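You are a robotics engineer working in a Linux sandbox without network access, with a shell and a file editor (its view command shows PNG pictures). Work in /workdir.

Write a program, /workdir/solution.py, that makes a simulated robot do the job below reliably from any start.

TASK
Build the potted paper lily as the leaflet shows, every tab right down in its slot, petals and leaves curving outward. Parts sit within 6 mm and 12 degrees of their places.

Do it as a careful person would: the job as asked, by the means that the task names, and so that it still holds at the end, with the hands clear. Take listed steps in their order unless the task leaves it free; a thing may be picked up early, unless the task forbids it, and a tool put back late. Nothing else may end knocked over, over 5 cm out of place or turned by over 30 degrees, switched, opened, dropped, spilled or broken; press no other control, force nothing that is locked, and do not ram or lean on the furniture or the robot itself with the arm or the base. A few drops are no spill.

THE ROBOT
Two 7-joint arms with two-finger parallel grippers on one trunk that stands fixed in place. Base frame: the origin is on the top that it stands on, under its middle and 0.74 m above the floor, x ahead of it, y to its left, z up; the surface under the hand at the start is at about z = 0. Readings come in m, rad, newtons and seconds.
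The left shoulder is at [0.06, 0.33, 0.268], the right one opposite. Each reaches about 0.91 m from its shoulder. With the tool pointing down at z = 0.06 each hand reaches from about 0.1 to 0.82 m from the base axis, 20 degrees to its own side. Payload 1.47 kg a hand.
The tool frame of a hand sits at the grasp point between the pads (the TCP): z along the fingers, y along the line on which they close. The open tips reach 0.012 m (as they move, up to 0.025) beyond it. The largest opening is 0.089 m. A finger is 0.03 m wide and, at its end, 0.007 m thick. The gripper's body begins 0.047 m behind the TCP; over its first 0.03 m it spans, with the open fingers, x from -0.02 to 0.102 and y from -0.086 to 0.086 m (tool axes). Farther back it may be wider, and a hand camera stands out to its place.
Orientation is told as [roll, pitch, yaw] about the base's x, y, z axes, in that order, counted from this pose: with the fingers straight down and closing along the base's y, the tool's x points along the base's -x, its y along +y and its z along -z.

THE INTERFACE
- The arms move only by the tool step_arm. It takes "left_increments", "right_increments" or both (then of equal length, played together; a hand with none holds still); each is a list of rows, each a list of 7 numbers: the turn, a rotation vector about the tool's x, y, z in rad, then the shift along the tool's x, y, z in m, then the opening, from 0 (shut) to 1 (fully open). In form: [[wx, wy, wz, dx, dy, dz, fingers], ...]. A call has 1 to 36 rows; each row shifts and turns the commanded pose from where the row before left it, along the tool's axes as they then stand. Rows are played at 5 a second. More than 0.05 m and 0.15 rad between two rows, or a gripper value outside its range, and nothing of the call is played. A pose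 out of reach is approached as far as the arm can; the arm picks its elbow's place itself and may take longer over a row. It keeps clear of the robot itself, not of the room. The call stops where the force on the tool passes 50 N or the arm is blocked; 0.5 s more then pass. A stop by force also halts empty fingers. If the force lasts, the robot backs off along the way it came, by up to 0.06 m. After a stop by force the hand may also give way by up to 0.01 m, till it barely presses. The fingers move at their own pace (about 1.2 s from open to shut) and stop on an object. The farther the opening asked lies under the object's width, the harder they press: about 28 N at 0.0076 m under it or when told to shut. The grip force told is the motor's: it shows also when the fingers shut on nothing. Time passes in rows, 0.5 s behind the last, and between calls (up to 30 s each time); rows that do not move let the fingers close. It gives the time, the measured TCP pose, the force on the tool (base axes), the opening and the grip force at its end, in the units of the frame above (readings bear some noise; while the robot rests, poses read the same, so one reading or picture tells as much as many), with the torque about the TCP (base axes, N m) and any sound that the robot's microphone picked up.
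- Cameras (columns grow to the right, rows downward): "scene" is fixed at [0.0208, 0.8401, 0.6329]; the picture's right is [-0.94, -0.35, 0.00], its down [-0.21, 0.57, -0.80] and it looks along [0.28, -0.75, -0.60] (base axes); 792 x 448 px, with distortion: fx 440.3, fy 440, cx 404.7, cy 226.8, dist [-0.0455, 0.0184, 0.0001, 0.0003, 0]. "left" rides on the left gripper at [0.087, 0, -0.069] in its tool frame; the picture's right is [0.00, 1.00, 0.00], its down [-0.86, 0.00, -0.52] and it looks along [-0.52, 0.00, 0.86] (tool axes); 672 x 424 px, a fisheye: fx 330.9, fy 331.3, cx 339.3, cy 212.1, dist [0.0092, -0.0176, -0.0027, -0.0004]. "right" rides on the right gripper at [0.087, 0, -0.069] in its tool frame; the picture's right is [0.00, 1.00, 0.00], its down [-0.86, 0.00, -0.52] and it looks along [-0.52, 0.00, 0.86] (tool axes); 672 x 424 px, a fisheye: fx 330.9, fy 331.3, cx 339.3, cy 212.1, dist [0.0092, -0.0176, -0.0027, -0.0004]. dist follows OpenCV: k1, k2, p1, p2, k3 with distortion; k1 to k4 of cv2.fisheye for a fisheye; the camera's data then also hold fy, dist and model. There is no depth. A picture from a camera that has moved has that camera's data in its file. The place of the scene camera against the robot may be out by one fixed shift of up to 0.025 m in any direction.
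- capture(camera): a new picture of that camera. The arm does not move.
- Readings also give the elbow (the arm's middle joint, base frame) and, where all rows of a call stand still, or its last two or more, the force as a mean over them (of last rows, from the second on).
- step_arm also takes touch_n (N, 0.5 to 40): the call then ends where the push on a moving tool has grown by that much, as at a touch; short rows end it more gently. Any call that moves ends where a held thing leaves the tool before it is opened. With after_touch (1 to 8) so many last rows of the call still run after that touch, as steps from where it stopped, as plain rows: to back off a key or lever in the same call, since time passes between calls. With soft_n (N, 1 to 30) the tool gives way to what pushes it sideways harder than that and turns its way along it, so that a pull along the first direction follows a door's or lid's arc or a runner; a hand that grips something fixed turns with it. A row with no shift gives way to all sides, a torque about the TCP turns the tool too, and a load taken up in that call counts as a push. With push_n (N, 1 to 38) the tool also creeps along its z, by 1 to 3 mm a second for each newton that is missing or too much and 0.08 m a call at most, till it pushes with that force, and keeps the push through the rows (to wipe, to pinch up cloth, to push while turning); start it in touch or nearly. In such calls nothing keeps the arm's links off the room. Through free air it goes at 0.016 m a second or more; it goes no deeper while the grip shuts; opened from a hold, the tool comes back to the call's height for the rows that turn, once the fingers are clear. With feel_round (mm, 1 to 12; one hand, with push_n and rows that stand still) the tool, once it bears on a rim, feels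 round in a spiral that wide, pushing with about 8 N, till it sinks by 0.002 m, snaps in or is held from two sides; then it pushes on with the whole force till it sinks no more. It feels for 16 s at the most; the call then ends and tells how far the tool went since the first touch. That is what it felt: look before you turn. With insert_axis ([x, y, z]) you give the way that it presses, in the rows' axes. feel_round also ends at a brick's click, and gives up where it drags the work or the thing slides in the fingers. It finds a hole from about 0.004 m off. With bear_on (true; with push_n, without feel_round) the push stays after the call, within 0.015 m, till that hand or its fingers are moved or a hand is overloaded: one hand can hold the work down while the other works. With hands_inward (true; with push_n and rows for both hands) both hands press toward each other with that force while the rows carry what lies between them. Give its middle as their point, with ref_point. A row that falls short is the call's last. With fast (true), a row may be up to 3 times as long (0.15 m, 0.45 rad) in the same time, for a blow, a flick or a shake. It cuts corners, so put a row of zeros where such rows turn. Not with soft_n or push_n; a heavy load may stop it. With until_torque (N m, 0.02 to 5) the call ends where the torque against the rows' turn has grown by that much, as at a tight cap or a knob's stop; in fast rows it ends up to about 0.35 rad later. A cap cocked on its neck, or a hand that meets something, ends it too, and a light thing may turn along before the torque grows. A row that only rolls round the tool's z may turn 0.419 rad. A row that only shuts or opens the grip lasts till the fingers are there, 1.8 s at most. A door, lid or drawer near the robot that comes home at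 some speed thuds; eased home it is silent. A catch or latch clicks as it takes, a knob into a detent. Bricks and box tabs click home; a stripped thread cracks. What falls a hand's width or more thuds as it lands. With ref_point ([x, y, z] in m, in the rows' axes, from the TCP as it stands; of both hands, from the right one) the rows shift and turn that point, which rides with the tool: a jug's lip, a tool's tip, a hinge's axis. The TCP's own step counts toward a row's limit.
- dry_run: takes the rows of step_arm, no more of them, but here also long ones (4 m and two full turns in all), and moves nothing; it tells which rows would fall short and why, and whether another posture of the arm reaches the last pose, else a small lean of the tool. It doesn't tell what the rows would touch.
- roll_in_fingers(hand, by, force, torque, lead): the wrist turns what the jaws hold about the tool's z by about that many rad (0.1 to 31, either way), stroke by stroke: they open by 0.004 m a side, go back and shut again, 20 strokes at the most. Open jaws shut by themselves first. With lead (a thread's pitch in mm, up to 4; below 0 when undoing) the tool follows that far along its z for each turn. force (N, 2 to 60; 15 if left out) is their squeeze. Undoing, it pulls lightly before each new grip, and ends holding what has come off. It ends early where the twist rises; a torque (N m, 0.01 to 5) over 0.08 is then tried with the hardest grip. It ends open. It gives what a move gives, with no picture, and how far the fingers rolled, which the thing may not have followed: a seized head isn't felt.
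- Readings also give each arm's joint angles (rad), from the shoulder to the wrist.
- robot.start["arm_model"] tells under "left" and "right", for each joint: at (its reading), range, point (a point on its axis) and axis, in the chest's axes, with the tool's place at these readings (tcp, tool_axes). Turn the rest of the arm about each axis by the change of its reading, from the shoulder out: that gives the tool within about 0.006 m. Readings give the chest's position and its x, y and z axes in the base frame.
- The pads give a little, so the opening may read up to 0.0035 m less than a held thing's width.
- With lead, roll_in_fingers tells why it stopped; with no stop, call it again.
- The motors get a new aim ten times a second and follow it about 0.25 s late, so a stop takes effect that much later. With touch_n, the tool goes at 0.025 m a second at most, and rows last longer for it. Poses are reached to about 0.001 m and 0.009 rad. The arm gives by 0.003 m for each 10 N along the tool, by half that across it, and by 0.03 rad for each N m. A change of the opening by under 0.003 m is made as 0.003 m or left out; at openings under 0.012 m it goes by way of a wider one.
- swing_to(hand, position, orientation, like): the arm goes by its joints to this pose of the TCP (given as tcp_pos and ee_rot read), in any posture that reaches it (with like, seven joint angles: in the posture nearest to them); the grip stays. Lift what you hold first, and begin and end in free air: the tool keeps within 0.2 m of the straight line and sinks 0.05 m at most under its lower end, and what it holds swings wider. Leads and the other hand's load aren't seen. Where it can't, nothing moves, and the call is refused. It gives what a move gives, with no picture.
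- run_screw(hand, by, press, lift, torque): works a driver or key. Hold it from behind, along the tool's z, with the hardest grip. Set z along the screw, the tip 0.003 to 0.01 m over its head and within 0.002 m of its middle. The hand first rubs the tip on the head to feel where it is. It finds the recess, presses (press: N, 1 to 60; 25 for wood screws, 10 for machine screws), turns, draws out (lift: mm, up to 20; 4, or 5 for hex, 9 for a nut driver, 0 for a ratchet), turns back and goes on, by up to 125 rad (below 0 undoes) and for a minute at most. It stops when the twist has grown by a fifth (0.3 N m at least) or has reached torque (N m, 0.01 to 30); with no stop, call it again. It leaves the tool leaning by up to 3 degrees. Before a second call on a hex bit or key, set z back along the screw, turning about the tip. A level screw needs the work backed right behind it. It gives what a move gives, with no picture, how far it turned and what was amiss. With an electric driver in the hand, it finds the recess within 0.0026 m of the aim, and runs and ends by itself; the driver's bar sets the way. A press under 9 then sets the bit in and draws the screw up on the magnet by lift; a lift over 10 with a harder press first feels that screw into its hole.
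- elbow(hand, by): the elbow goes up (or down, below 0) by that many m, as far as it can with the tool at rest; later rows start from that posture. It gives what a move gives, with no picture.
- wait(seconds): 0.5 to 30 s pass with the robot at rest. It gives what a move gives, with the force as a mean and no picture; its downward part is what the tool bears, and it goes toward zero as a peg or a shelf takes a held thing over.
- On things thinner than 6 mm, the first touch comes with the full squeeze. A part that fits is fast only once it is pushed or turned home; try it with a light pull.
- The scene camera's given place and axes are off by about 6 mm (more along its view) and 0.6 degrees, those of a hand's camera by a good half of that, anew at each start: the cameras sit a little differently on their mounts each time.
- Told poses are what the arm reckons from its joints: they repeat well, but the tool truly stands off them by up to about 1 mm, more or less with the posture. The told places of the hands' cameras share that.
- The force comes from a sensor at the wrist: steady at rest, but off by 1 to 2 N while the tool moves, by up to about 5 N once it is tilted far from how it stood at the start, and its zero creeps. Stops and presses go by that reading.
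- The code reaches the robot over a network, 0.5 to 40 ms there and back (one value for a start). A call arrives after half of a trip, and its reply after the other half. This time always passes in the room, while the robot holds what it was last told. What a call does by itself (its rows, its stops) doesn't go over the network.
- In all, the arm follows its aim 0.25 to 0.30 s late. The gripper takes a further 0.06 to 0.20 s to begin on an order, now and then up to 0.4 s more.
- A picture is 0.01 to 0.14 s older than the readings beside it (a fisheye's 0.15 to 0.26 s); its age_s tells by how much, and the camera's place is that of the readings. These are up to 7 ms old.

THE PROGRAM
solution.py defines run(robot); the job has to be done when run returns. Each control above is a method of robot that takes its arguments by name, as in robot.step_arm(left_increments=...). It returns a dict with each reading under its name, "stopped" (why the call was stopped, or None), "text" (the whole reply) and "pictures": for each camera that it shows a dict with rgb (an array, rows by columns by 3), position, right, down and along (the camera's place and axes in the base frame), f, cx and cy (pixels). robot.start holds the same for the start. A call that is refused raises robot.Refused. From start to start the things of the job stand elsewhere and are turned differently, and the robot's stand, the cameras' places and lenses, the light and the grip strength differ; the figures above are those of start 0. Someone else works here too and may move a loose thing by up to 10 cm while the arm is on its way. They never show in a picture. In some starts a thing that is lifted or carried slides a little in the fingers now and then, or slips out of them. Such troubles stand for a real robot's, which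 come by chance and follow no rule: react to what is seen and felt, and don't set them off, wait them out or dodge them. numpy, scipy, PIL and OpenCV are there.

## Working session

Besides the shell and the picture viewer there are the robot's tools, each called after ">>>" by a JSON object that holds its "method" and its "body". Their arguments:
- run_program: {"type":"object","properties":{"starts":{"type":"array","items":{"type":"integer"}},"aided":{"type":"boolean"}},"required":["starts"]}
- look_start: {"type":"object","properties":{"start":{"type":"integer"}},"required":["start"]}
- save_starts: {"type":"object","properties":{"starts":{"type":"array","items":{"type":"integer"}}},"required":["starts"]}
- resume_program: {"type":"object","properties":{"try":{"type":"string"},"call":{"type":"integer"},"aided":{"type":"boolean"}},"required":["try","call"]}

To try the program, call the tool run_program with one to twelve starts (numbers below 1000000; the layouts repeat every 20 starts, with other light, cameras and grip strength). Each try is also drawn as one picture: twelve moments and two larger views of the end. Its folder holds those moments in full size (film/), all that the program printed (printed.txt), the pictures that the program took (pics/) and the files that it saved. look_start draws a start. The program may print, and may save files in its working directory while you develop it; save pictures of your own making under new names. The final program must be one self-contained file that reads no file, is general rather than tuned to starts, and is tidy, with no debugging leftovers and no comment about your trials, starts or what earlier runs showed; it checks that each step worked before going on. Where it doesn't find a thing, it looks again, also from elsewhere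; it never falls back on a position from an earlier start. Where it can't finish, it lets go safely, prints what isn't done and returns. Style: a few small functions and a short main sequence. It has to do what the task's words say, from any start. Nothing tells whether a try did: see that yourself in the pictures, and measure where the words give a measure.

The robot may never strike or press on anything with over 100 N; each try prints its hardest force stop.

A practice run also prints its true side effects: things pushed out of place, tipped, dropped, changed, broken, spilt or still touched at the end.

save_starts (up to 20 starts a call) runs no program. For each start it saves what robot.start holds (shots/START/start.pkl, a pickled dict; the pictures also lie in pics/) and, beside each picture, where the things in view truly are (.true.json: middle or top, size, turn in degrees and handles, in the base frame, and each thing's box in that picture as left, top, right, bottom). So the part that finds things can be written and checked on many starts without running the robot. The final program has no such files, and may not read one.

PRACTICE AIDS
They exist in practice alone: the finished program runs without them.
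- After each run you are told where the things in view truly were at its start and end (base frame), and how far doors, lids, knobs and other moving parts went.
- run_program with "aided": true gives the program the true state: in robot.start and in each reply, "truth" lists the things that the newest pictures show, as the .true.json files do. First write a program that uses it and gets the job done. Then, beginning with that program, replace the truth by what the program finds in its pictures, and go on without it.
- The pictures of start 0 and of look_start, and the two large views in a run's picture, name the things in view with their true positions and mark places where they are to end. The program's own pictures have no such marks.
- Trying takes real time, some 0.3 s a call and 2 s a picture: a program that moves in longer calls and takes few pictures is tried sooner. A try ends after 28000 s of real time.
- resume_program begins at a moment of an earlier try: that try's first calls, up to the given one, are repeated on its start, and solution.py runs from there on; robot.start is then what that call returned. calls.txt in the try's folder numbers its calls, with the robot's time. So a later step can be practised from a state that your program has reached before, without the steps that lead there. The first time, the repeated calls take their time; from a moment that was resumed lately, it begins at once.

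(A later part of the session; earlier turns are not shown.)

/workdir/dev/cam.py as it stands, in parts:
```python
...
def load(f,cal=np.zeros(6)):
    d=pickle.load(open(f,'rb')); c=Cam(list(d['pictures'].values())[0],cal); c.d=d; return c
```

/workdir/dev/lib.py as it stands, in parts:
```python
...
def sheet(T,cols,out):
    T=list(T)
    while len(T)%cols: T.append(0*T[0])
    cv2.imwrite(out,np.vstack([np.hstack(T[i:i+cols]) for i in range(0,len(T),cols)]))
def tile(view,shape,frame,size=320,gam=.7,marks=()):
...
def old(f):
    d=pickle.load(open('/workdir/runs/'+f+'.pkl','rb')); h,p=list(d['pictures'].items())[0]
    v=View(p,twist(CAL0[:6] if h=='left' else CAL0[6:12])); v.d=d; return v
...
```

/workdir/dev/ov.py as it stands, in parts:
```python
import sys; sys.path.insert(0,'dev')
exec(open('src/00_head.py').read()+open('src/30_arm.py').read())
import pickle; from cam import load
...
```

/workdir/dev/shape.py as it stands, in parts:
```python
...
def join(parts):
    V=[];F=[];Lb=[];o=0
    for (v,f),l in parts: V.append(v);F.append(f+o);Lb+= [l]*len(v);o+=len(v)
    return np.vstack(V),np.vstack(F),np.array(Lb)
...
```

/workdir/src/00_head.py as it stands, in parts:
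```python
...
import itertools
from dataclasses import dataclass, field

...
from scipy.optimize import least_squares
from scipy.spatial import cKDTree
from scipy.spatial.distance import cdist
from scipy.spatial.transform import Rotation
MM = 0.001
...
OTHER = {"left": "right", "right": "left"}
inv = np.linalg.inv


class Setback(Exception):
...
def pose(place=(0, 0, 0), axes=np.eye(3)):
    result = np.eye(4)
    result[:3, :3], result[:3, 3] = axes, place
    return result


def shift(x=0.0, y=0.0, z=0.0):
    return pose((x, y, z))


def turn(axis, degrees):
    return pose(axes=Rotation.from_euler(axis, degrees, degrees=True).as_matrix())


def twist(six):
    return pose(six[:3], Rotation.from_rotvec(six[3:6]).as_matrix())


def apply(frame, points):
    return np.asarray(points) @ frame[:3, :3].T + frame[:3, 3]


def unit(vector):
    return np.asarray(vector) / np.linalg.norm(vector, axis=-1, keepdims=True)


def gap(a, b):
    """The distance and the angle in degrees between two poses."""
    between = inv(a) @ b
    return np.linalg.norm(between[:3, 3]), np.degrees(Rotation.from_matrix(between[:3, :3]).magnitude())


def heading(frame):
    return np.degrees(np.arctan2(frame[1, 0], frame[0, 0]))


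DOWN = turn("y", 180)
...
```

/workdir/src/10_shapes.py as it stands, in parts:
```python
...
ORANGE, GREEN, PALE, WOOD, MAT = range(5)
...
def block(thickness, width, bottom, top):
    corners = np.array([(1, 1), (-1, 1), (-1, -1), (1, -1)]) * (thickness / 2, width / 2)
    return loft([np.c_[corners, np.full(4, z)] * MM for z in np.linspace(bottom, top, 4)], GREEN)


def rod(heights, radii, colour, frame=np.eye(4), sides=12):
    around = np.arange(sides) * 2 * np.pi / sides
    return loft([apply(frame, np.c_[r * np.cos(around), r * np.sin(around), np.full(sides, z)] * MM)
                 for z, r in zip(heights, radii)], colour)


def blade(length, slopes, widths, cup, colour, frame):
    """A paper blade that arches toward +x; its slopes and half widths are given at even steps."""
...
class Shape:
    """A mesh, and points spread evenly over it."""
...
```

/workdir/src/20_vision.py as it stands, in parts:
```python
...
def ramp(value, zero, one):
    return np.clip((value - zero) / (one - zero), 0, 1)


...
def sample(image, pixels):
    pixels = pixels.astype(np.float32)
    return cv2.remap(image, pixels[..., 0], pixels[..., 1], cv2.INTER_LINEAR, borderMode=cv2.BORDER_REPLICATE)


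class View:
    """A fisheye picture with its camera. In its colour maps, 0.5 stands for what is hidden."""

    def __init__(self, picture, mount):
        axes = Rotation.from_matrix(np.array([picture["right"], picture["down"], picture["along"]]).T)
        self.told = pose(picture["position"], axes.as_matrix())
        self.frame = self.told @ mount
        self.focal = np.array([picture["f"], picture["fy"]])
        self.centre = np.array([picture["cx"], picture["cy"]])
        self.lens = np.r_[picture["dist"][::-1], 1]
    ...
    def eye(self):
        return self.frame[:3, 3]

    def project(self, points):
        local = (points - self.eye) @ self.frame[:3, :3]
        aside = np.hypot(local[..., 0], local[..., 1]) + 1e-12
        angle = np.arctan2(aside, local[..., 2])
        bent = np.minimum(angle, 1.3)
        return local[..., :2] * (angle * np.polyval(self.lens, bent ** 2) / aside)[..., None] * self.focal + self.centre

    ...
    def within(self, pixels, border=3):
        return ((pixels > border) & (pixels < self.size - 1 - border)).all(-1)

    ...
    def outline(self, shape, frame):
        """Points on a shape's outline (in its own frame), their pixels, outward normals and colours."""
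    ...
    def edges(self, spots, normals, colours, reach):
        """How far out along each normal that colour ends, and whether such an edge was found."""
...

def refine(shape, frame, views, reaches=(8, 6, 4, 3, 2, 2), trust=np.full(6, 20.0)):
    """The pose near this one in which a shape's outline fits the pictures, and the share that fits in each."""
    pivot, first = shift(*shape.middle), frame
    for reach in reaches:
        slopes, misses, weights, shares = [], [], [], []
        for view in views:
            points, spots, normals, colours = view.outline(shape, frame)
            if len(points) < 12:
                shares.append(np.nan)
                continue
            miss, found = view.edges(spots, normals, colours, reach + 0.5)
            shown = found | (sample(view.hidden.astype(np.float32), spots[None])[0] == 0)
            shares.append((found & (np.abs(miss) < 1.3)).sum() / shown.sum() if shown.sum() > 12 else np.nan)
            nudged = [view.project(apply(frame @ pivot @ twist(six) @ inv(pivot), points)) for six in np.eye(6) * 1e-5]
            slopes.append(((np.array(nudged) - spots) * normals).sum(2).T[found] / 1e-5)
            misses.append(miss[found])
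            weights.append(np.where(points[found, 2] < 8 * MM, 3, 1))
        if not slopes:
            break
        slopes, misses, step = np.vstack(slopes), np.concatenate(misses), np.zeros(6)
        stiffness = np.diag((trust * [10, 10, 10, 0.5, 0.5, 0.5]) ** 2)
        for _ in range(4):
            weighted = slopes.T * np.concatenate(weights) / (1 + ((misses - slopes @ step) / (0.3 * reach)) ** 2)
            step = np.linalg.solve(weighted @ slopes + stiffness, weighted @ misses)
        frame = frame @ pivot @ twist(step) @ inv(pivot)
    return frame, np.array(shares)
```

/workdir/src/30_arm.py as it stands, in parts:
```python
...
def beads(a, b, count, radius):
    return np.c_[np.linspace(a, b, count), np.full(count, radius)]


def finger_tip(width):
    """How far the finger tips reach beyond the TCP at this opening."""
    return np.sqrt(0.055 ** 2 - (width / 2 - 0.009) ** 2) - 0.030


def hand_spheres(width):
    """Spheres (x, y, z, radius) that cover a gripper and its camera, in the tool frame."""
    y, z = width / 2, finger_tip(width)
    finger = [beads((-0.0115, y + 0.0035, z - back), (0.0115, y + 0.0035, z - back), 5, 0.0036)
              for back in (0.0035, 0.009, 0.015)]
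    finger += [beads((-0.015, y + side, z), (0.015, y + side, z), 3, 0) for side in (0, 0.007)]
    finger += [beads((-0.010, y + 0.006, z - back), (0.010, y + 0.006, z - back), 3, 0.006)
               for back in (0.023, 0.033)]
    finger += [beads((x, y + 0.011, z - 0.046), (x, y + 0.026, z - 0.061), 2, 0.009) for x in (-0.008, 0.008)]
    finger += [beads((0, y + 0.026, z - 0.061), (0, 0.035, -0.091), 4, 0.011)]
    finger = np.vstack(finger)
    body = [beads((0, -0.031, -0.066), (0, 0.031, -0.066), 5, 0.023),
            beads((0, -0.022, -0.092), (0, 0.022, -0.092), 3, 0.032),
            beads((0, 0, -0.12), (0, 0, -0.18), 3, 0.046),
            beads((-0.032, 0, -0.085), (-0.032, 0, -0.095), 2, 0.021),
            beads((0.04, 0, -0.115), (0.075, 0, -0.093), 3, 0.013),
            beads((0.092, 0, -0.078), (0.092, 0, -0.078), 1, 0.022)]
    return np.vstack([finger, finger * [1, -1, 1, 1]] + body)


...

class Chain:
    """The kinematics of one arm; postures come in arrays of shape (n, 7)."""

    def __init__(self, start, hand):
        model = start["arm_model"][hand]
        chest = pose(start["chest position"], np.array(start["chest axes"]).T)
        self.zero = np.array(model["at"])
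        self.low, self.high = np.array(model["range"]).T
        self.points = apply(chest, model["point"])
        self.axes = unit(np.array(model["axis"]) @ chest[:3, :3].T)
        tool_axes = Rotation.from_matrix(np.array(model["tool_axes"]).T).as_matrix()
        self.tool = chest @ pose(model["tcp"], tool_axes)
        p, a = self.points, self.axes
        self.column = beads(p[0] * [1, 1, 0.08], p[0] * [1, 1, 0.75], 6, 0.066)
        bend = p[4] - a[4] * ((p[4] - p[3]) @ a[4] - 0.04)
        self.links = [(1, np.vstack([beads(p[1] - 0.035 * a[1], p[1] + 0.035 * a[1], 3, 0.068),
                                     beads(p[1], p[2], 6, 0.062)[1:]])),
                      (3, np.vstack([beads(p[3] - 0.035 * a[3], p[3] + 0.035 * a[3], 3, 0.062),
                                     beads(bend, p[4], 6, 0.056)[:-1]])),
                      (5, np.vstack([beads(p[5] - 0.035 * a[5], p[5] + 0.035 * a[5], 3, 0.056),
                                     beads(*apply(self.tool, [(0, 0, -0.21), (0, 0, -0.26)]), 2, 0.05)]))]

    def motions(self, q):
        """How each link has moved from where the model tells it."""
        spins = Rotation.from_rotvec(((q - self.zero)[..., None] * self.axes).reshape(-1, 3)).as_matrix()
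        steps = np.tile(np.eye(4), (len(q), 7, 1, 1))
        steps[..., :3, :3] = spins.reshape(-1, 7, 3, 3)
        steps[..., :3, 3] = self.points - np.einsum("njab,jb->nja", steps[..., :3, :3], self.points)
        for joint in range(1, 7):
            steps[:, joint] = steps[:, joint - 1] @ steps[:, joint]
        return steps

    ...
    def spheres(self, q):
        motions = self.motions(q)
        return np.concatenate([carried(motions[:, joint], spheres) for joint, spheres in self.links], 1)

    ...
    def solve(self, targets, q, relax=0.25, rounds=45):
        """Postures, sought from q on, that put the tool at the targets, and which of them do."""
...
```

View /workdir/view/a.png

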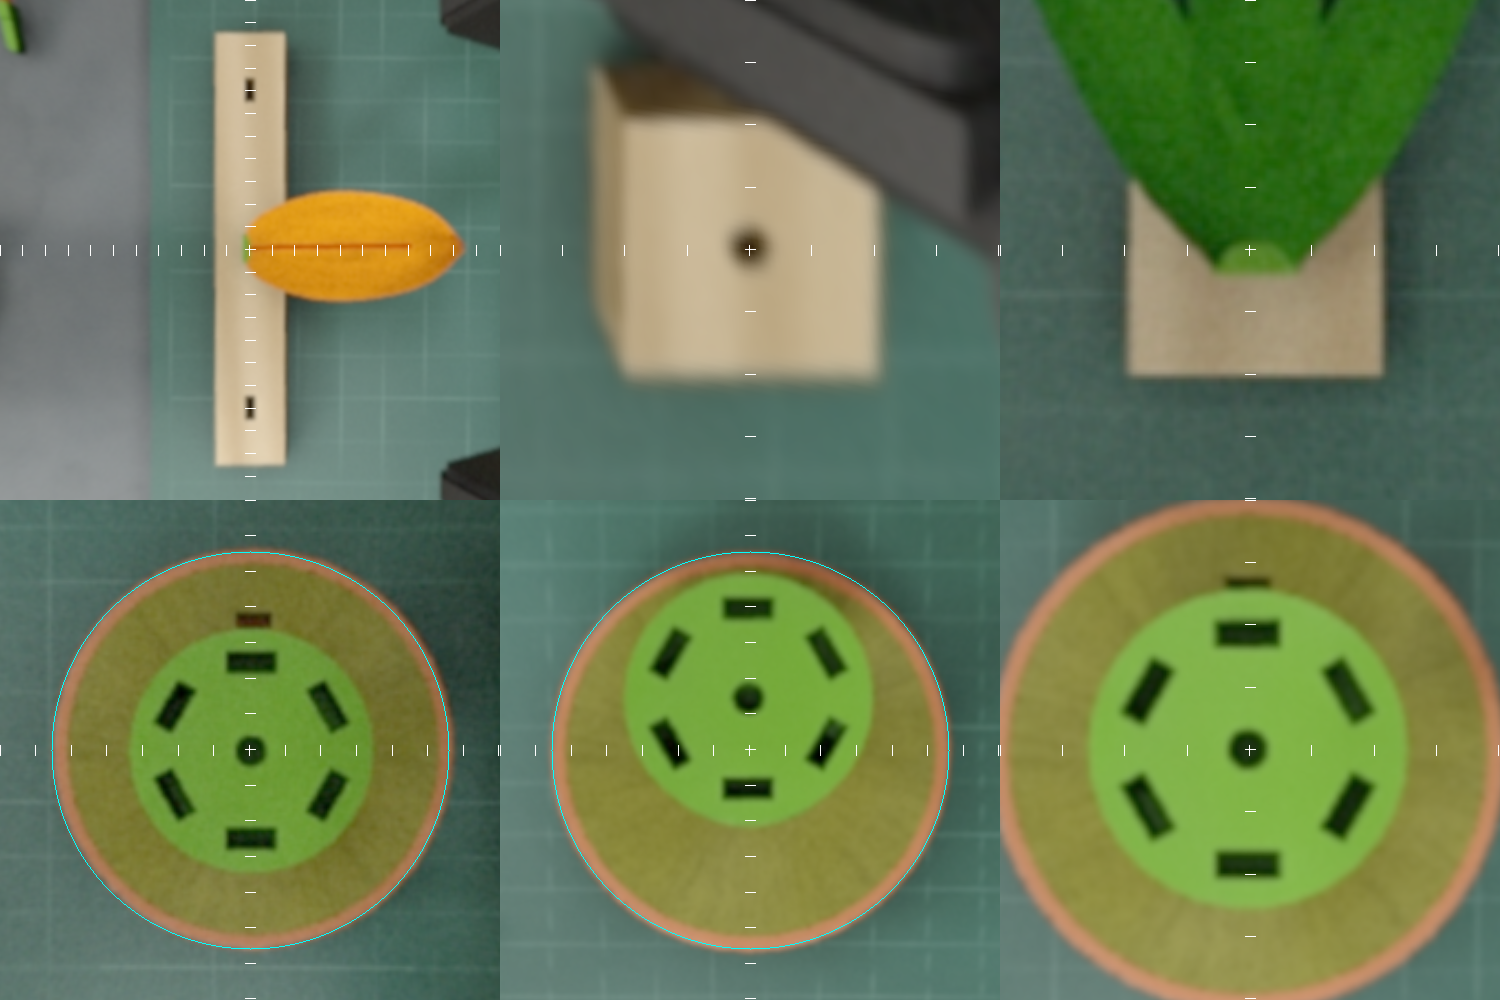

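```bash
cd /workdir; python3 - <<'E'
import numpy as np
np.set_printoptions(precision=2,suppress=True,linewidth=170)
L=np.load('runs/005_start0/fine.npy'); cmd=np.cumsum(L[:,:3],0); e=L[:,3:6]-cmd; e-=e.mean(0)
print(np.c_[cmd*1000,e*1000,(L[:,9:]-L[0,9:])*1000][:45])
E
```

```text
[[  0.04  -0.04   0.19   0.19   0.08  -0.2    0.     0.     0.     0.     0.     0.     0.  ]
 [  0.07  -0.2    0.3    0.15   0.24  -0.31 -15.    44.   -14.     1.    18.   -42.    -5.  ]
 [  0.46   0.08   0.09  -0.24  -0.15  -0.1  -15.    44.   -12.     1.    18.   -42.    -5.  ]
 [  0.08  -0.1    0.1    0.14   0.04  -0.11 -15.    44.   -12.     1.    18.   -42.    -5.  ]
 [ -0.62  -0.17  -0.27  -0.16  -0.29   0.26 -17.    44.   -12.     5.    19.   -42.    -3.  ]
 [ -0.84  -0.33  -0.37   0.16  -0.13   0.36 -17.    44.   -12.     5.    19.   -42.    -3.  ]
 [ -0.71  -0.02  -0.41  -0.06  -0.44   0.4  -17.    44.   -12.     5.    19.   -42.    -3.  ]
 [ -0.3   -0.22  -0.3   -0.47  -0.24   0.29 -17.    44.   -12.     5.    19.   -42.    -3.  ]
 [ -0.03  -0.19  -0.52   0.16   0.33   0.52 -15.    44.   -14.     1.    18.   -42.    -5.  ]
 [ -0.31  -0.33  -0.46   0.43   0.47   0.45 -17.    44.   -14.     1.    18.   -42.    -5.  ]
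 [ -0.61  -0.39  -0.5    0.04  -0.17   0.4  -19.    44.   -12.     5.    19.   -42.    -3.  ]
 [ -0.45  -0.33  -0.4   -0.03  -0.24   0.29 -19.    44.   -14.     5.    19.   -42.    -3.  ]
 [ -0.65  -0.37  -0.16   0.07  -0.2    0.05 -19.    44.   -14.     5.    19.   -42.    -5.  ]
 [ -0.2   -0.74   0.29  -0.38   0.18  -0.4  -19.    44.   -14.     5.    19.   -42.    -3.  ]
 [  0.21  -0.51   0.37  -0.08   0.45  -0.58 -17.    46.   -14.     1.    18.   -44.    -7.  ]
 [  0.11  -0.07   0.96   0.11   0.11  -0.37 -15.    48.   -11.     0.    21.   -42.    -5.  ]
 [  0.65   0.32   1.07   0.67   0.21  -0.37 -14.    48.   -12.    -4.    19.   -42.    -7.  ]
 [  0.29   0.32   1.26   0.03  -0.38   0.43 -15.    49.    -9.     0.    23.   -42.    -5.  ]
 [ -0.1    0.44   1.39   0.02   0.5    0.5  -19.    48.    -9.     0.    25.   -42.    -8.  ]
 [  0.11   0.09   1.19   0.21  -0.05   0.3  -15.    49.   -11.     0.    25.   -44.    -5.  ]
 [ -0.02  -0.27   1.72   0.34   0.3   -0.22 -15.    49.   -11.     0.    25.   -44.    -5.  ]
 [ -0.17  -0.17   1.64   0.49   0.2   -0.15 -15.    49.   -11.     0.    25.   -44.    -5.  ]
 [  0.31   0.23   1.83   0.02  -0.19  -0.34 -15.    49.   -11.     0.    25.   -44.    -5.  ]
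 [ -0.35   0.24   2.03   0.68  -0.21  -0.54 -15.    49.   -11.     0.    25.   -44.    -5.  ]
 [ -0.05   0.06   2.58   0.48  -0.02   0.01 -15.    51.    -7.    -2.    26.   -42.    -5.  ]
 [ -0.45  -0.14   2.86  -0.43  -0.22  -0.47 -17.    51.    -7.     1.    28.   -42.    -3.  ]
 [ -0.43   0.46   2.92  -0.34   0.48  -0.52 -21.    49.    -7.     1.    28.   -42.    -7.  ]
 [ -0.62   0.35   2.59  -0.15   0.49  -0.2  -21.    49.    -7.     3.    28.   -42.    -7.  ]
 [ -1.01   0.54   2.76   0.23   0.3   -0.37 -21.    49.    -7.     1.    28.   -42.    -7.  ]
 [ -0.62   0.31   3.27  -0.16   0.63   0.32 -19.    51.    -4.     1.    30.   -42.    -7.  ]
 [ -0.91   1.89   2.84  -0.27  -0.25  -0.35 -24.    49.    -7.     3.    28.   -42.   -10.  ]
 [ -1.64   2.14   3.87   0.07   0.4   -0.08 -26.    51.    -4.     3.    32.   -42.   -10.  ]
 [ -1.48   1.55   2.53   0.2   -0.01   0.16 -24.    51.    -7.     3.    30.   -44.    -8.  ]
 [ -2.88   2.05   3.52   0.11  -0.12  -0.03 -27.    51.    -4.     7.    33.   -42.   -10.  ]
 [ -3.05   0.98   4.39   0.57   0.26   0.2  -24.    55.     0.     5.    37.   -42.    -7.  ]
 [ -4.33   0.27   5.01   0.05   0.17  -0.52 -27.    53.     0.    12.    39.   -42.    -3.  ]
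 [ -6.58   0.65   4.43  -0.1   -0.31   0.06 -34.    53.     2.    19.    40.   -42.    -3.  ]
 [ -6.47   0.58   4.63  -0.01  -0.04  -0.14 -34.    53.     2.    17.    40.   -42.    -3.  ]
 [ -5.77  -0.18   6.05  -0.5   -0.08  -0.56 -29.    55.     3.    15.    44.   -42.     0.  ]
 [ -5.05   0.66   7.22   0.37  -0.02   0.57 -26.    60.     8.     8.    47.   -42.    -3.  ]
 [ -4.26   1.51   7.29  -0.62  -0.17   0.2  -29.    58.     8.    10.    47.   -42.    -5.  ]
 [ -5.69   1.37   6.52  -0.59  -0.63  -0.13 -33.    58.     5.    15.    47.   -44.    -3.  ]
 [ -7.11   1.63   5.96  -0.27  -0.09  -0.06 -38.    58.     5.    19.    47.   -44.    -5.  ]
 [ -8.14   0.59   6.22   0.06  -0.35  -0.13 -38.    58.     5.    21.    49.   -46.    -1.  ]
 [ -7.78   1.91   6.21   0.3    0.23  -0.02 -34.    42.    10.    19.    42.   -30.    -5.  ]]
```

```bash
cd /workdir; python3 - <<'E'
s=open('src/00_head.py').read()
s=s.replace("from scipy.spatial import cKDTree\n","from scipy.sparse.csgraph import dijkstra\nfrom scipy.spatial import cKDTree\n").replace("from dataclasses import dataclass, field","from dataclasses import dataclass")
s=s.replace("inv = np.linalg.inv\n","inv = np.linalg.inv\nrng = np.random.default_rng(0)\n")
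s=s.replace('''def twist(six):
    return pose(six[:3], Rotation.from_rotvec(six[3:6]).as_matrix())
''','''def twist(six):
    """The pose, or poses, given by a shift and a rotation vector."""
    six = np.asarray(six, float)
    result = np.tile(np.eye(4), six.shape[:-1] + (1, 1))
    result[..., :3, :3], result[..., :3, 3] = Rotation.from_rotvec(six[..., 3:]).as_matrix(), six[..., :3]
    return result


def untwist(frame):
    return np.r_[frame[:3, 3], Rotation.from_matrix(frame[:3, :3]).as_rotvec()]
''')
s=s.replace('''    between = inv(a) @ b
    return np.linalg.norm(between[:3, 3]), np.degrees(Rotation.from_matrix(between[:3, :3]).magnitude())
''','''    six = untwist(inv(a) @ b)
    return np.linalg.norm(six[:3]), np.degrees(np.linalg.norm(six[3:]))
''')
open('src/00_head.py','w').write(s)

s=open('src/30_arm.py').read()
s=s.replace('''    finger += [beads((x, y + 0.011, z - 0.046), (x, y + 0.026, z - 0.061), 2, 0.009) for x in (-0.008, 0.008)]
    finger += [beads((0, y + 0.026, z - 0.061), (0, 0.035, -0.091), 4, 0.011)]
    finger = np.vstack(finger)
    body = [beads((0, -0.031, -0.066), (0, 0.031, -0.066), 5, 0.023),
''','''    finger += [beads((x, y + 0.011, z - 0.046), (x, y + 0.030, z - 0.063), 3, 0.009) for x in (-0.008, 0.008)]
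    finger += [beads((0, y + 0.032, z - 0.065), (0, 0.04, -0.091), 4, 0.013)]
    finger = np.vstack(finger)
    body = [beads((0, -0.034, -0.068), (0, 0.034, -0.068), 5, 0.023),
''')
s=s.replace("beads((-0.032, 0, -0.085), (-0.032, 0, -0.095), 2, 0.021)","beads((-0.032, 0, -0.09), (-0.035, 0, -0.115), 2, 0.023)")
a=s.index("POLE = "); b=s.index("class Chain")
s=s[:a]+'''POLE = np.vstack([beads((0, 0, 0.02), (0, 0, 0.07), 2, 0.05), beads((0.03, 0, 0.1), (-0.1, 0, 0.1), 5, 0.04),
                  beads((-0.03, 0, 0.12), (-0.17, 0, 0.75), 16, 0.045), [(-0.15, 0, 0.85, 0.09)]])


'''+s[b:]
a=s.index("        self.column ="); b=s.index("    def motions")
s=s[:a]+'''        self.column = beads(p[0] * [1, 1, 0.08], p[0] * [1, 1, 0.75], 6, 0.066)
        bend = p[4] - a[4] * ((p[4] - p[3]) @ a[4] - 0.04)
        upper = [beads(p[1] - 0.05 * a[1], p[1] + 0.05 * a[1], 3, 0.066), beads(p[1], p[2], 6, 0.068)[1:]]
        fore = [beads(p[3] - 0.05 * a[3], p[3] + 0.05 * a[3], 3, 0.06), beads(bend, p[4], 6, 0.064)[:-1]]
        wrist = [beads(p[5] - 0.045 * a[5], p[5] + 0.045 * a[5], 3, 0.054),
                 beads(*apply(self.tool, [(0, 0, -0.21), (0, 0, -0.26)]), 2, 0.05)]
        self.links = {1: np.vstack(upper), 3: np.vstack(fore), 5: np.vstack(wrist)}

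'''+s[b:]
s=s.replace("for joint, spheres in self.links], 1)","for joint, spheres in self.links.items()], 1)")
open('src/30_arm.py','w').write(s)

s=open('src/20_vision.py').read()
a=s.index("def refine(")
s=s[:a]+'''def refine(shape, frame, views, reaches=(8, 6, 4, 3, 2, 2)):
    """The pose near this one in which a shape's outline fits the pictures, and the share that fits in each."""
    pivot, moved = shift(*shape.middle), np.zeros(6)
    stiffness = np.diag(np.repeat([200.0, 10.0], 3) ** 2)
    for reach in reaches:
        rows, shares = [np.zeros((0, 8))], np.full(len(views), np.nan)
        for index, view in enumerate(views):
            points, spots, normals, colours = view.outline(shape, frame)
            if len(points) < 15:
                continue
            miss, found = view.edges(spots, normals, colours, reach + 0.5)
            shown = found | (sample(view.hidden.astype(np.float32), spots[None])[0] == 0) & (points[:, 2] > 0)
            if shown.sum() >= 15:
                shares[index] = (found & (np.abs(miss) < 1.3)).sum() / shown.sum()
            nudged = [view.project(apply(frame @ pivot @ nudge @ inv(pivot), points)) for nudge in twist(np.eye(6) * 1e-5)]
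            slopes = ((np.array(nudged) - spots) * normals).sum(2).T / 1e-5
            rows.append(np.c_[slopes, miss, np.where(points[:, 2] < 8 * MM, 3, 1)][found])
        rows, step = np.vstack(rows), np.zeros(6)
        slopes, misses, weights = rows[:, :6], rows[:, 6], rows[:, 7]
        for _ in range(4):
            weighted = slopes.T * weights / (1 + ((misses - slopes @ step) / (0.3 * reach)) ** 2)
            step = np.linalg.solve(weighted @ slopes + stiffness, weighted @ misses - stiffness @ moved)
        frame, moved = frame @ pivot @ twist(step) @ inv(pivot), moved + step
    return frame, shares


def cover(shape, frames, views, layers):
    """For each pose, how much more of the shape falls on its own colours than beside them."""
    total = np.zeros(len(frames))
    dots = (shape.dots - shape.middle) @ frames[:, :3, :3].swapaxes(1, 2) + frames[:, None, :3, 3]
    for view, layer in zip(views, layers):
        toward = np.einsum("nab,na->nb", frames[:, :3, :3], unit(view.eye - frames[:, :3, 3]))
        column, row = np.clip(view.project(dots) + 0.5, 0, view.size - 1).astype(int).transpose(2, 0, 1)
        total += (np.maximum(toward @ shape.normals.T, 0.05) * layer[shape.dot_colours, row, column]).sum(1)
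    return total


def evidence(view, spread):
    """Maps that are positive on each colour, negative beside it and zero where nothing is seen."""
    layers = [cv2.GaussianBlur(cv2.dilate(layer * ~view.hidden, np.ones((spread, spread))), (0, 0), spread / 2)
              for layer in view.maps[:3]]
    return (np.array(layers) - 0.45) * np.pad(~view.hidden[1:-1, 1:-1], 1)


def recognise(shape, views, place, like=None):
    """Seeks the pose of a shape near a place, in any attitude or in one like the given; gives what refine gives."""
    spins = Rotation.random(2500, random_state=rng).as_rotvec() if like is None else rng.normal(0, 0.25, (2500, 3))
    frames = shift(*place) @ twist(np.c_[rng.normal(0, 4 * MM, (2500, 3)), spins])
    frames = frames[:, None] if like is None else frames[:, None] @ pose(axes=like[:3, :3])
    for keep, size, spread in zip((60, 50, 40, 30, 20, 12, 8), (1, 0.8, 0.6, 0.45, 0.3, 0.2, 0.12), (7, 5, 5, 3, 3, 3, 1)):
        scores = cover(shape, frames.reshape(-1, 4, 4), views, [evidence(view, spread) for view in views])
        scores = scores.reshape(frames.shape[:2])
        best = np.argsort(-scores.max(1))[:keep]
        leaders = frames[best, scores.argmax(1)[best]]
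        noise = rng.normal(0, size, (900 // keep, 6)) * np.repeat([6 * MM, 0.2], 3)
        frames = leaders[:, None] @ twist(np.vstack([np.zeros(6), noise]))
    distinct = [a for count, a in enumerate(leaders) if all(gap(a, b)[1] > 25 for b in leaders[:count])]
    fits = [refine(shape, frame @ shift(*-shape.middle), views) for frame in distinct[:4]]
    return max(fits, key=lambda fit: np.nansum(fit[1]))


def clusters(views, colour, points):
    """Places, the likeliest first, at which all the views that see them show this colour."""
    votes = []
    for view in views:
        pixels = view.project(points)
        column, row = np.clip(pixels + 0.5, 0, view.size - 1).astype(int).T
        layer = cv2.dilate(view.maps[colour] * ~view.hidden, np.ones((5, 5)))
        votes.append(np.where(view.within(pixels) & ~view.hidden[row, column], np.sign(layer[row, column] - 0.6), 0))
    ayes, noes = (np.array(votes) > 0).sum(0), (np.array(votes) < 0).sum(0)
    points = points[ayes >= 2 + 2 * noes]
    while len(points) > 5:
        tree = cKDTree(points)
        densest = points[tree.query_ball_point(points, 0.025, return_length=True).argmax()]
        near = np.linalg.norm(points - densest, axis=1) < 0.045
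        if near.sum() < 6:
            break
        yield points[near].mean(0)
        points = points[~near]


def plan_view(view, frame, half, pitch):
    """The picture as it lies on the xy plane of a frame: its green channel, and how surely that is green paper."""
    x, y = np.meshgrid(*(np.arange(-round(h / pitch), round(h / pitch) + 1) * pitch for h in half))
    pixels = view.project(apply(frame, np.stack([x, y, 0 * x], -1)))
    return sample(view.image[..., 1], pixels), sample(view.maps[GREEN], pixels) * view.within(pixels)


def pattern(holes, half, pitch):
    """How these holes look from above: light, with the holes dark."""
    x, y = np.meshgrid(*(np.arange(-round(h / pitch), round(h / pitch) + 1) * pitch for h in half))
    points, light = np.stack([x, y, 0 * x], -1), np.ones(x.shape)
    for frame, is_round in holes:
        local = np.abs(apply(inv(frame), points)[..., :2])
        outside = np.linalg.norm(local, axis=-1) - 3.1 * MM if is_round else (local - (2.1 * MM, 5.1 * MM)).max(-1)
        light = np.minimum(light, ramp(outside, -0.7 * MM, 0.7 * MM))
    return light.astype(np.float32)


def spot_hole(view, frame, is_round, reach):
    """Where the hole expected at this pose truly is, or None if it is not seen there."""
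    pitch, half = 0.1 * MM, np.array([4.6, 4.6] if is_round else [3.6, 6.6]) * MM
    if not view.within(view.project(frame[:3, 3]), 12):
        return None
    shades = plan_view(view, frame, half + reach, pitch)[0]
    match = cv2.matchTemplate(shades, pattern([(np.eye(4), is_round)], half, pitch), cv2.TM_CCOEFF_NORMED)
    _, score, _, best = cv2.minMaxLoc(match)
    offset = (np.array(best) - (np.array(match.shape[::-1]) - 1) / 2) * pitch
    return apply(frame, np.r_[offset, 0]) if score > 0.8 and np.abs(offset).max() < reach - pitch else None


def spot_head(view, centre, half):
    """The pose of the pot as its head shows it, but for sixths of a turn; None if the head is not seen."""
    pitch, found = 0.8 * MM, []
    shades, green = plan_view(view, shift(*centre, HEAD_HEIGHT), half, pitch)
    green = cv2.blur(green, (41, 41))[25:-25, 25:-25]
    for angle in range(0, 60, 5):
        holes = [(turn("z", angle) @ seat.frame, seat.kind is STAMEN) for seat in SEATS[1:]]
        match = cv2.matchTemplate(shades, pattern(holes, (0.02, 0.02), pitch), cv2.TM_CCOEFF_NORMED) * (green > 0.6)
        _, score, _, best = cv2.minMaxLoc(match)
        offset = (np.array(best) - (np.array(match.shape[::-1]) - 1) / 2) * pitch
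        found.append((score, shift(*(centre + offset)) @ turn("z", angle)))
    score, frame = max(found, key=lambda pair: pair[0])
    return frame if score > 0.55 else None
'''
s=s.replace("A fisheye picture with its camera. In its colour maps, 0.5 stands for what is hidden.","A fisheye picture with its camera, its colour maps and the pixels hidden by things already known.")
open('src/20_vision.py','w').write(s)
E
cat >> src/10_shapes.py <<'E'


@dataclass(eq=False)
class Grip:
    """A way to hold a part: the tool's pose in the part's frame, and the jaws' openings before and in the hold."""
    frame: np.ndarray
    wide: float
    held: float
    asked: float
    cost: float


def grip(point, axes, depth, wide, held, asked, cost):
    """A grip at a point of the part, with the finger tips reaching so deep beyond it."""
    return Grip(shift(*np.multiply(point, MM)) @ axes @ shift(z=depth * MM - finger_tip(held * MM)),
                wide * MM, held * MM, asked * MM, cost)


def stem_grips(height):
    """Grips on the faces of a flat stem, from its end or from either side, with the camera on the tab's side."""
    slants = [(side * angle, -side * 90) for side in (1, -1) for angle in (0, 25, 50, 70, 90, 105)]
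    return [grip((0, 0, height - 0.04 * abs(slant)), turn("z", tip) @ turn("x", slant) @ turn("z", roll), depth,
                 wide, 5, 0, abs(tip) / 30 + abs(depth - 4) / 4 + (18 - wide) / 20)
            for slant, roll in slants for tip in (0, -12, 12) for depth in (4, 1) for wide in (18, 13)]


@dataclass(eq=False)
class Kind:
    """A kind of part. Final grips allow setting it in its seat; passing grips serve only to move it."""
    name: str
    shape: Shape
    colour: int
    turns: list
    final: list
    passing: list


def finger_tip(width):
    """How far the finger tips reach beyond the TCP at this opening."""
    return np.sqrt(0.055 ** 2 - (width / 2 - 0.009) ** 2) - 0.030


def leaf(length, slopes, side):
    return blade(length, slopes, (4.7, 7.2, 8.45, 8.3, 7, 3.95, 0.6), 0.29, GREEN,
                 shift(0.6 * MM, 0, 15 * MM) @ turn("z", side))


def filament(angle):
    frame = turn("z", angle) @ shift(3.7 * MM, 0, 45 * MM) @ turn("y", 16.5)
    return [rod((0, 23), (1.3, 1.1), PALE, frame, 5), rod((23, 35.8), (2.4, 2.4), ORANGE, frame, 6)]


def stamen_grips(heights, leans, wide, held):
    return [grip((0, 0, height), turn("y", 90 + lean) @ turn("z", roll), depth, wide, held, 0,
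                 abs(height - 28) / 20 + abs(depth - 5) / 4 + (roll == 0) + abs(lean - 8) / 40)
            for height in heights for lean in leans for roll in (180, 0) for depth in (5, 3)]


TAB = 14 * MM
PETAL = Kind("petal", Shape([block(3.6, 9.8, -13.8, 0), block(5, 12, 0, 7.8),
                             blade(109.2, (3.8, 31.1, 56.7, 85.8, 153.2),
                                   (6.4, 8.3, 11.6, 14.5, 17.1, 17.3, 15.1, 9.1, 0.5), 0.24, ORANGE,
                                   shift(0.8 * MM, 0, 7.8 * MM))]), ORANGE, [0],
             [grip((38, 0, 61), turn("y", 180 + lean), 12, 47, 35, 30, abs(lean) / 20) for lean in (0, 10)],
             stem_grips(2))
SPRAY = Kind("leaf spray", Shape([block(3.6, 9.8, -14, 0), block(5, 13.3, 0, 16),
                                  leaf(94, (38.9, 58.6, 81.6, 109.1, 117.2), 0),
                                  *(leaf(81.4, (36, 55.9, 81.5, 111.7, 122.4), side) for side in (30.2, -30.2))]),
             GREEN, [0], [grip((54, 0, 25), DOWN, 9, 85, 70, 63, 0)], stem_grips(3))
STAMEN = Kind("stamen bunch", Shape([rod((-14, -13.2, -11.2, 0, 0, 8, 20, 35, 50, 52, 80),
                                         (0.6, 2.1, 2.95, 2.95, 5.7, 6.9, 7, 6.4, 6.5, 2, 1.5), PALE),
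                                     *(mesh for angle in range(0, 360, 60) for mesh in filament(angle))]),
              PALE, range(0, 360, 15), stamen_grips((28, 22, 34), (0, 10, 20, -20, -30), 24, 13),
              stamen_grips((-4, 6, 16, 28, 40), (-40, -20, 0, 20, 40), 21, 13) + stamen_grips([72], [0], 44, 28))


@dataclass(eq=False)
class Seat:
    """A part's place, in the frame of the pot: z up from the table, x toward the slot in the soil."""
    name: str
    kind: Kind
    frame: np.ndarray


HEAD_HEIGHT = 0.121
SEATS = [Seat("leaf spray", SPRAY, shift(0.0375, 0, 0.065)), Seat("stamen bunch", STAMEN, shift(z=HEAD_HEIGHT)),
         *(Seat(f"petal at {angle} degrees", PETAL, turn("z", angle) @ shift(0.0185, 0, HEAD_HEIGHT))
           for angle in (0, 120, 240, 60, 180, 300))]
E
python3 - <<'E'
s=open('/workdir/src/30_arm.py').read()
a=s.index("def finger_tip"); b=s.index("def hand_spheres")
open('/workdir/src/30_arm.py','w').write(s[:a]+s[b:])
E
cat > dev/t.py <<'E'
from lib import *
for n in ['pot%02d'%i for i in range(11)]+['rpot%02d'%i for i in range(5)]+['pet00','pet01','sta00','sta02','spr00']:
    v=old('003_start0/'+n); t=time.time(); f=spot_head(v,np.array([.3,0]),(.2,.4)); t=time.time()-t
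    pot=shift(.315,.075)@turn('z',-90)
    H=[spot_hole(v,pot@s.frame,s.kind is STAMEN,3*MM) for s in SEATS]
    print(n,round(t,2),None if f is None else (f[:2,3]*1000,round(heading(f))),' '.join('    ----   ' if h is None else '(%4.1f %4.1f)'%tuple((h-(pot@s.frame)[:3,3])[:2]*1000) for h,s in zip(H,SEATS)))
T=[]
for kind,names,place in ((PETAL,['pet00','pet01'],(.29,.305,.065)),(PETAL,['pet01','pet05'],(.29,.305,.065)),(PETAL,['pet04','pet02'],(.29,.305,.065)),(STAMEN,['sta00','sta02'],(.475,.177,.019)),(STAMEN,['sta01','pot02'],(.475,.177,.019)),(SPRAY,['spr01','spr05'],(.41,-.116,.05)),(SPRAY,['spr00','spr02'],(.41,-.116,.05))):
    V=[old('003_start0/'+n) for n in names]; t=time.time()
    g=np.arange(-.08,.08,.006); pts=np.stack(np.meshgrid(g+place[0],g+place[1],np.arange(.005,.12,.006)),-1).reshape(-1,3)
    c=list(clusters(V,kind.colour,pts)); print(np.array(c))
    f,sh=recognise(kind.shape,V,c[0]); print(kind.name,round(time.time()-t,2),f[:3,3]*1000,Rotation.from_matrix(f[:3,:3]).as_euler('xyz',True),sh)
    T+=[tile(v,kind.shape,f,250) for v in V]
sheet(T,7,'view/a.png')
E
python3 dev/t.py
```

```text
pot00 0.31 (array([314.4,  75.2]), 30)     ----    (-0.3 -0.1) (-0.4 -0.2) (-0.3 -0.1) (-0.4 -0.1) (-0.3 -0.2) (-0.3 -0.1) (-0.4 -0.1)
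pot01 0.26 (array([315.2,  74.4]), 30)     ----    ( 0.1 -0.5) ( 0.1 -0.6) ( 0.2 -0.5) (-0.0 -0.4) ( 0.1 -0.5) ( 0.0 -0.4) (-0.1 -0.5)
pot02 0.27 (array([315.2,  74.4]), 30)     ----    ( 0.1 -0.4) ( 0.0 -0.4) ( 0.1 -0.4) ( 0.1 -0.4) ( 0.1 -0.5) ( 0.0 -0.4) ( 0.0 -0.4)
pot03 0.27 (array([315.2,  74.4]), 30)     ----    ( 0.1 -0.5) ( 0.0 -0.7) ( 0.1 -0.6) ( 0.0 -0.6) ( 0.1 -0.6) ( 0.1 -0.6) (-0.0 -0.6)
pot04 0.24 (array([314.4,  74.4]), 30) (-0.5 -0.1) (-0.4 -0.5) (-0.3 -0.5) (-0.3 -0.5) (-0.2 -0.4) (-0.3 -0.5) (-0.5 -0.5) (-0.3 -0.4)
pot05 0.21 (array([314.4,  75.2]), 30) (-0.6  0.2) (-0.3 -0.1) (-0.3 -0.2) (-0.3 -0.1) (-0.3 -0.2) (-0.2 -0.2) (-0.3 -0.1) (-0.3 -0.2)
pot06 0.16 (array([315.2,  74.4]), 30) ( 0.0  0.0) ( 0.1 -0.3) ( 0.3 -0.3) ( 0.1 -0.3) ( 0.3 -0.1) ( 0.1 -0.4) ( 0.1 -0.3) ( 0.4 -0.2)
pot07 0.15 (array([315.2,  75.2]), 30)     ----    ( 0.4 -0.2) ( 0.6 -0.2) ( 0.3 -0.2) ( 0.3 -0.2) ( 0.3 -0.2) ( 0.5 -0.1) ( 0.2 -0.2)
pot08 0.18 (array([316. ,  74.4]), 30) ( 0.4  0.3) ( 0.7 -0.3) ( 0.5 -0.3) ( 0.7 -0.0) ( 0.6 -0.2) ( 0.7 -0.3) ( 0.7 -0.2) ( 0.6 -0.3)
pot09 0.27 (array([315.2,  73.6]), 30)     ----    ( 0.2 -1.2)     ----    ( 0.3 -1.5) ( 0.0 -1.4) ( 0.1 -1.8) ( 0.1 -1.2) ( 0.0 -1.3)
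pot10 0.21 (array([316. ,  75.2]), 30) ( 0.0  0.1) ( 0.7 -0.1) ( 0.9 -0.2) ( 0.8 -0.1) ( 0.7  0.0) ( 0.9 -0.3) ( 0.5  0.0) ( 0.6 -0.1)
rpot00 0.16 (array([316. ,  75.2]), 30) ( 1.0  0.0) ( 0.8  0.0) ( 0.8 -0.1) ( 0.9  0.1) ( 0.7 -0.0) ( 1.0 -0.1) ( 0.7  0.0) ( 0.8 -0.1)
rpot01 0.17 (array([315.2,  74.4]), 30) ( 0.3 -0.2) ( 0.1 -0.6) ( 0.1 -0.7) ( 0.2 -0.8) ( 0.0 -0.7) ( 0.2 -0.6) ( 0.1 -0.8) ( 0.0 -0.7)
rpot02 0.18 (array([315.2,  75.2]), 30) ( 0.4  0.2) ( 0.5  0.0) ( 0.5 -0.1) ( 0.7  0.0) ( 0.5 -0.2) ( 0.7 -0.0) ( 0.4 -0.1) ( 0.5 -0.2)
rpot03 0.18 (array([315.2,  73.6]), 30) ( 0.5 -1.1) ( 0.3 -1.4) ( 0.3 -1.5) ( 0.4 -1.4) ( 0.3 -1.3) ( 0.3 -1.5) ( 0.2 -1.3) ( 0.3 -1.5)
rpot04 0.2 (array([315.2,  74.4]), 30) ( 0.1 -0.5) ( 0.2 -1.0) ( 0.2 -0.8) ( 0.1 -0.9) ( 0.1 -1.0) ( 0.0 -0.9) ( 0.1 -1.1) ( 0.1 -0.9)
pet00 0.16 None     ----        ----        ----        ----        ----        ----        ----        ----   
pet01 0.16 None     ----        ----        ----        ----        ----        ----        ----        ----   
sta00 0.15 None     ----        ----        ----        ----        ----        ----        ----        ----   
sta02 0.17 None     ----        ----        ----        ----        ----        ----        ----        ----   
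spr00 0.17 None ( 0.4  0.2) ( 0.5 -0.2) ( 0.6 -0.1)     ----        ----    ( 0.5 -0.1)     ----    ( 0.8 -0.4)
[[0.301 0.302 0.072]
 [0.286 0.287 0.025]
 [0.332 0.288 0.042]]
petal 0.31 [260.793 304.727  25.068] [-0.212  4.351 -0.283] [0.935 0.837]
[[0.302 0.262 0.033]
 [0.297 0.304 0.077]
 [0.333 0.23  0.009]
 [0.24  0.237 0.092]
 [0.266 0.299 0.035]
 [0.337 0.281 0.062]
 [0.309 0.327 0.116]]
petal 0.34 [265.465 294.412  15.006] [ 58.94  -33.687  53.732] [0.139 0.728]
[[0.304 0.266 0.07 ]
 [0.316 0.315 0.084]
 [0.33  0.234 0.08 ]
 [0.232 0.234 0.057]
 [0.279 0.229 0.028]
 [0.267 0.307 0.05 ]]
petal 0.36 [338.513 243.149 107.882] [ 138.423   19.131 -119.844] [0.24  0.184]
[[0.474 0.177 0.02 ]
 [0.5   0.142 0.013]
 [0.542 0.218 0.07 ]]
stamen bunch 0.42 [494.979 146.594  15.285] [-78.386  58.717  44.363] [0.89  0.811]
[[0.476 0.175 0.019]
 [0.545 0.112 0.067]
 [0.502 0.139 0.009]]
stamen bunch 0.38 [495.246 146.767  15.179] [-78.559  59.25   44.081] [0.822 0.758]
[[ 0.414 -0.11   0.048]
 [ 0.437 -0.13   0.013]
 [ 0.386 -0.102  0.096]
 [ 0.397 -0.144  0.028]
 [ 0.419 -0.08   0.012]]
leaf spray 0.33 [411.916 -75.634  22.794] [  0.079   3.406 -89.997] [0.969 0.907]
[[ 0.411 -0.109  0.043]
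 [ 0.415 -0.09   0.008]
 [ 0.412 -0.133  0.088]
 [ 0.409 -0.142  0.022]
 [ 0.449 -0.123  0.02 ]]
leaf spray 0.33 [409.965 -75.408  22.822] [ -1.43    3.354 -90.103] [0.899 0.75 ]
```

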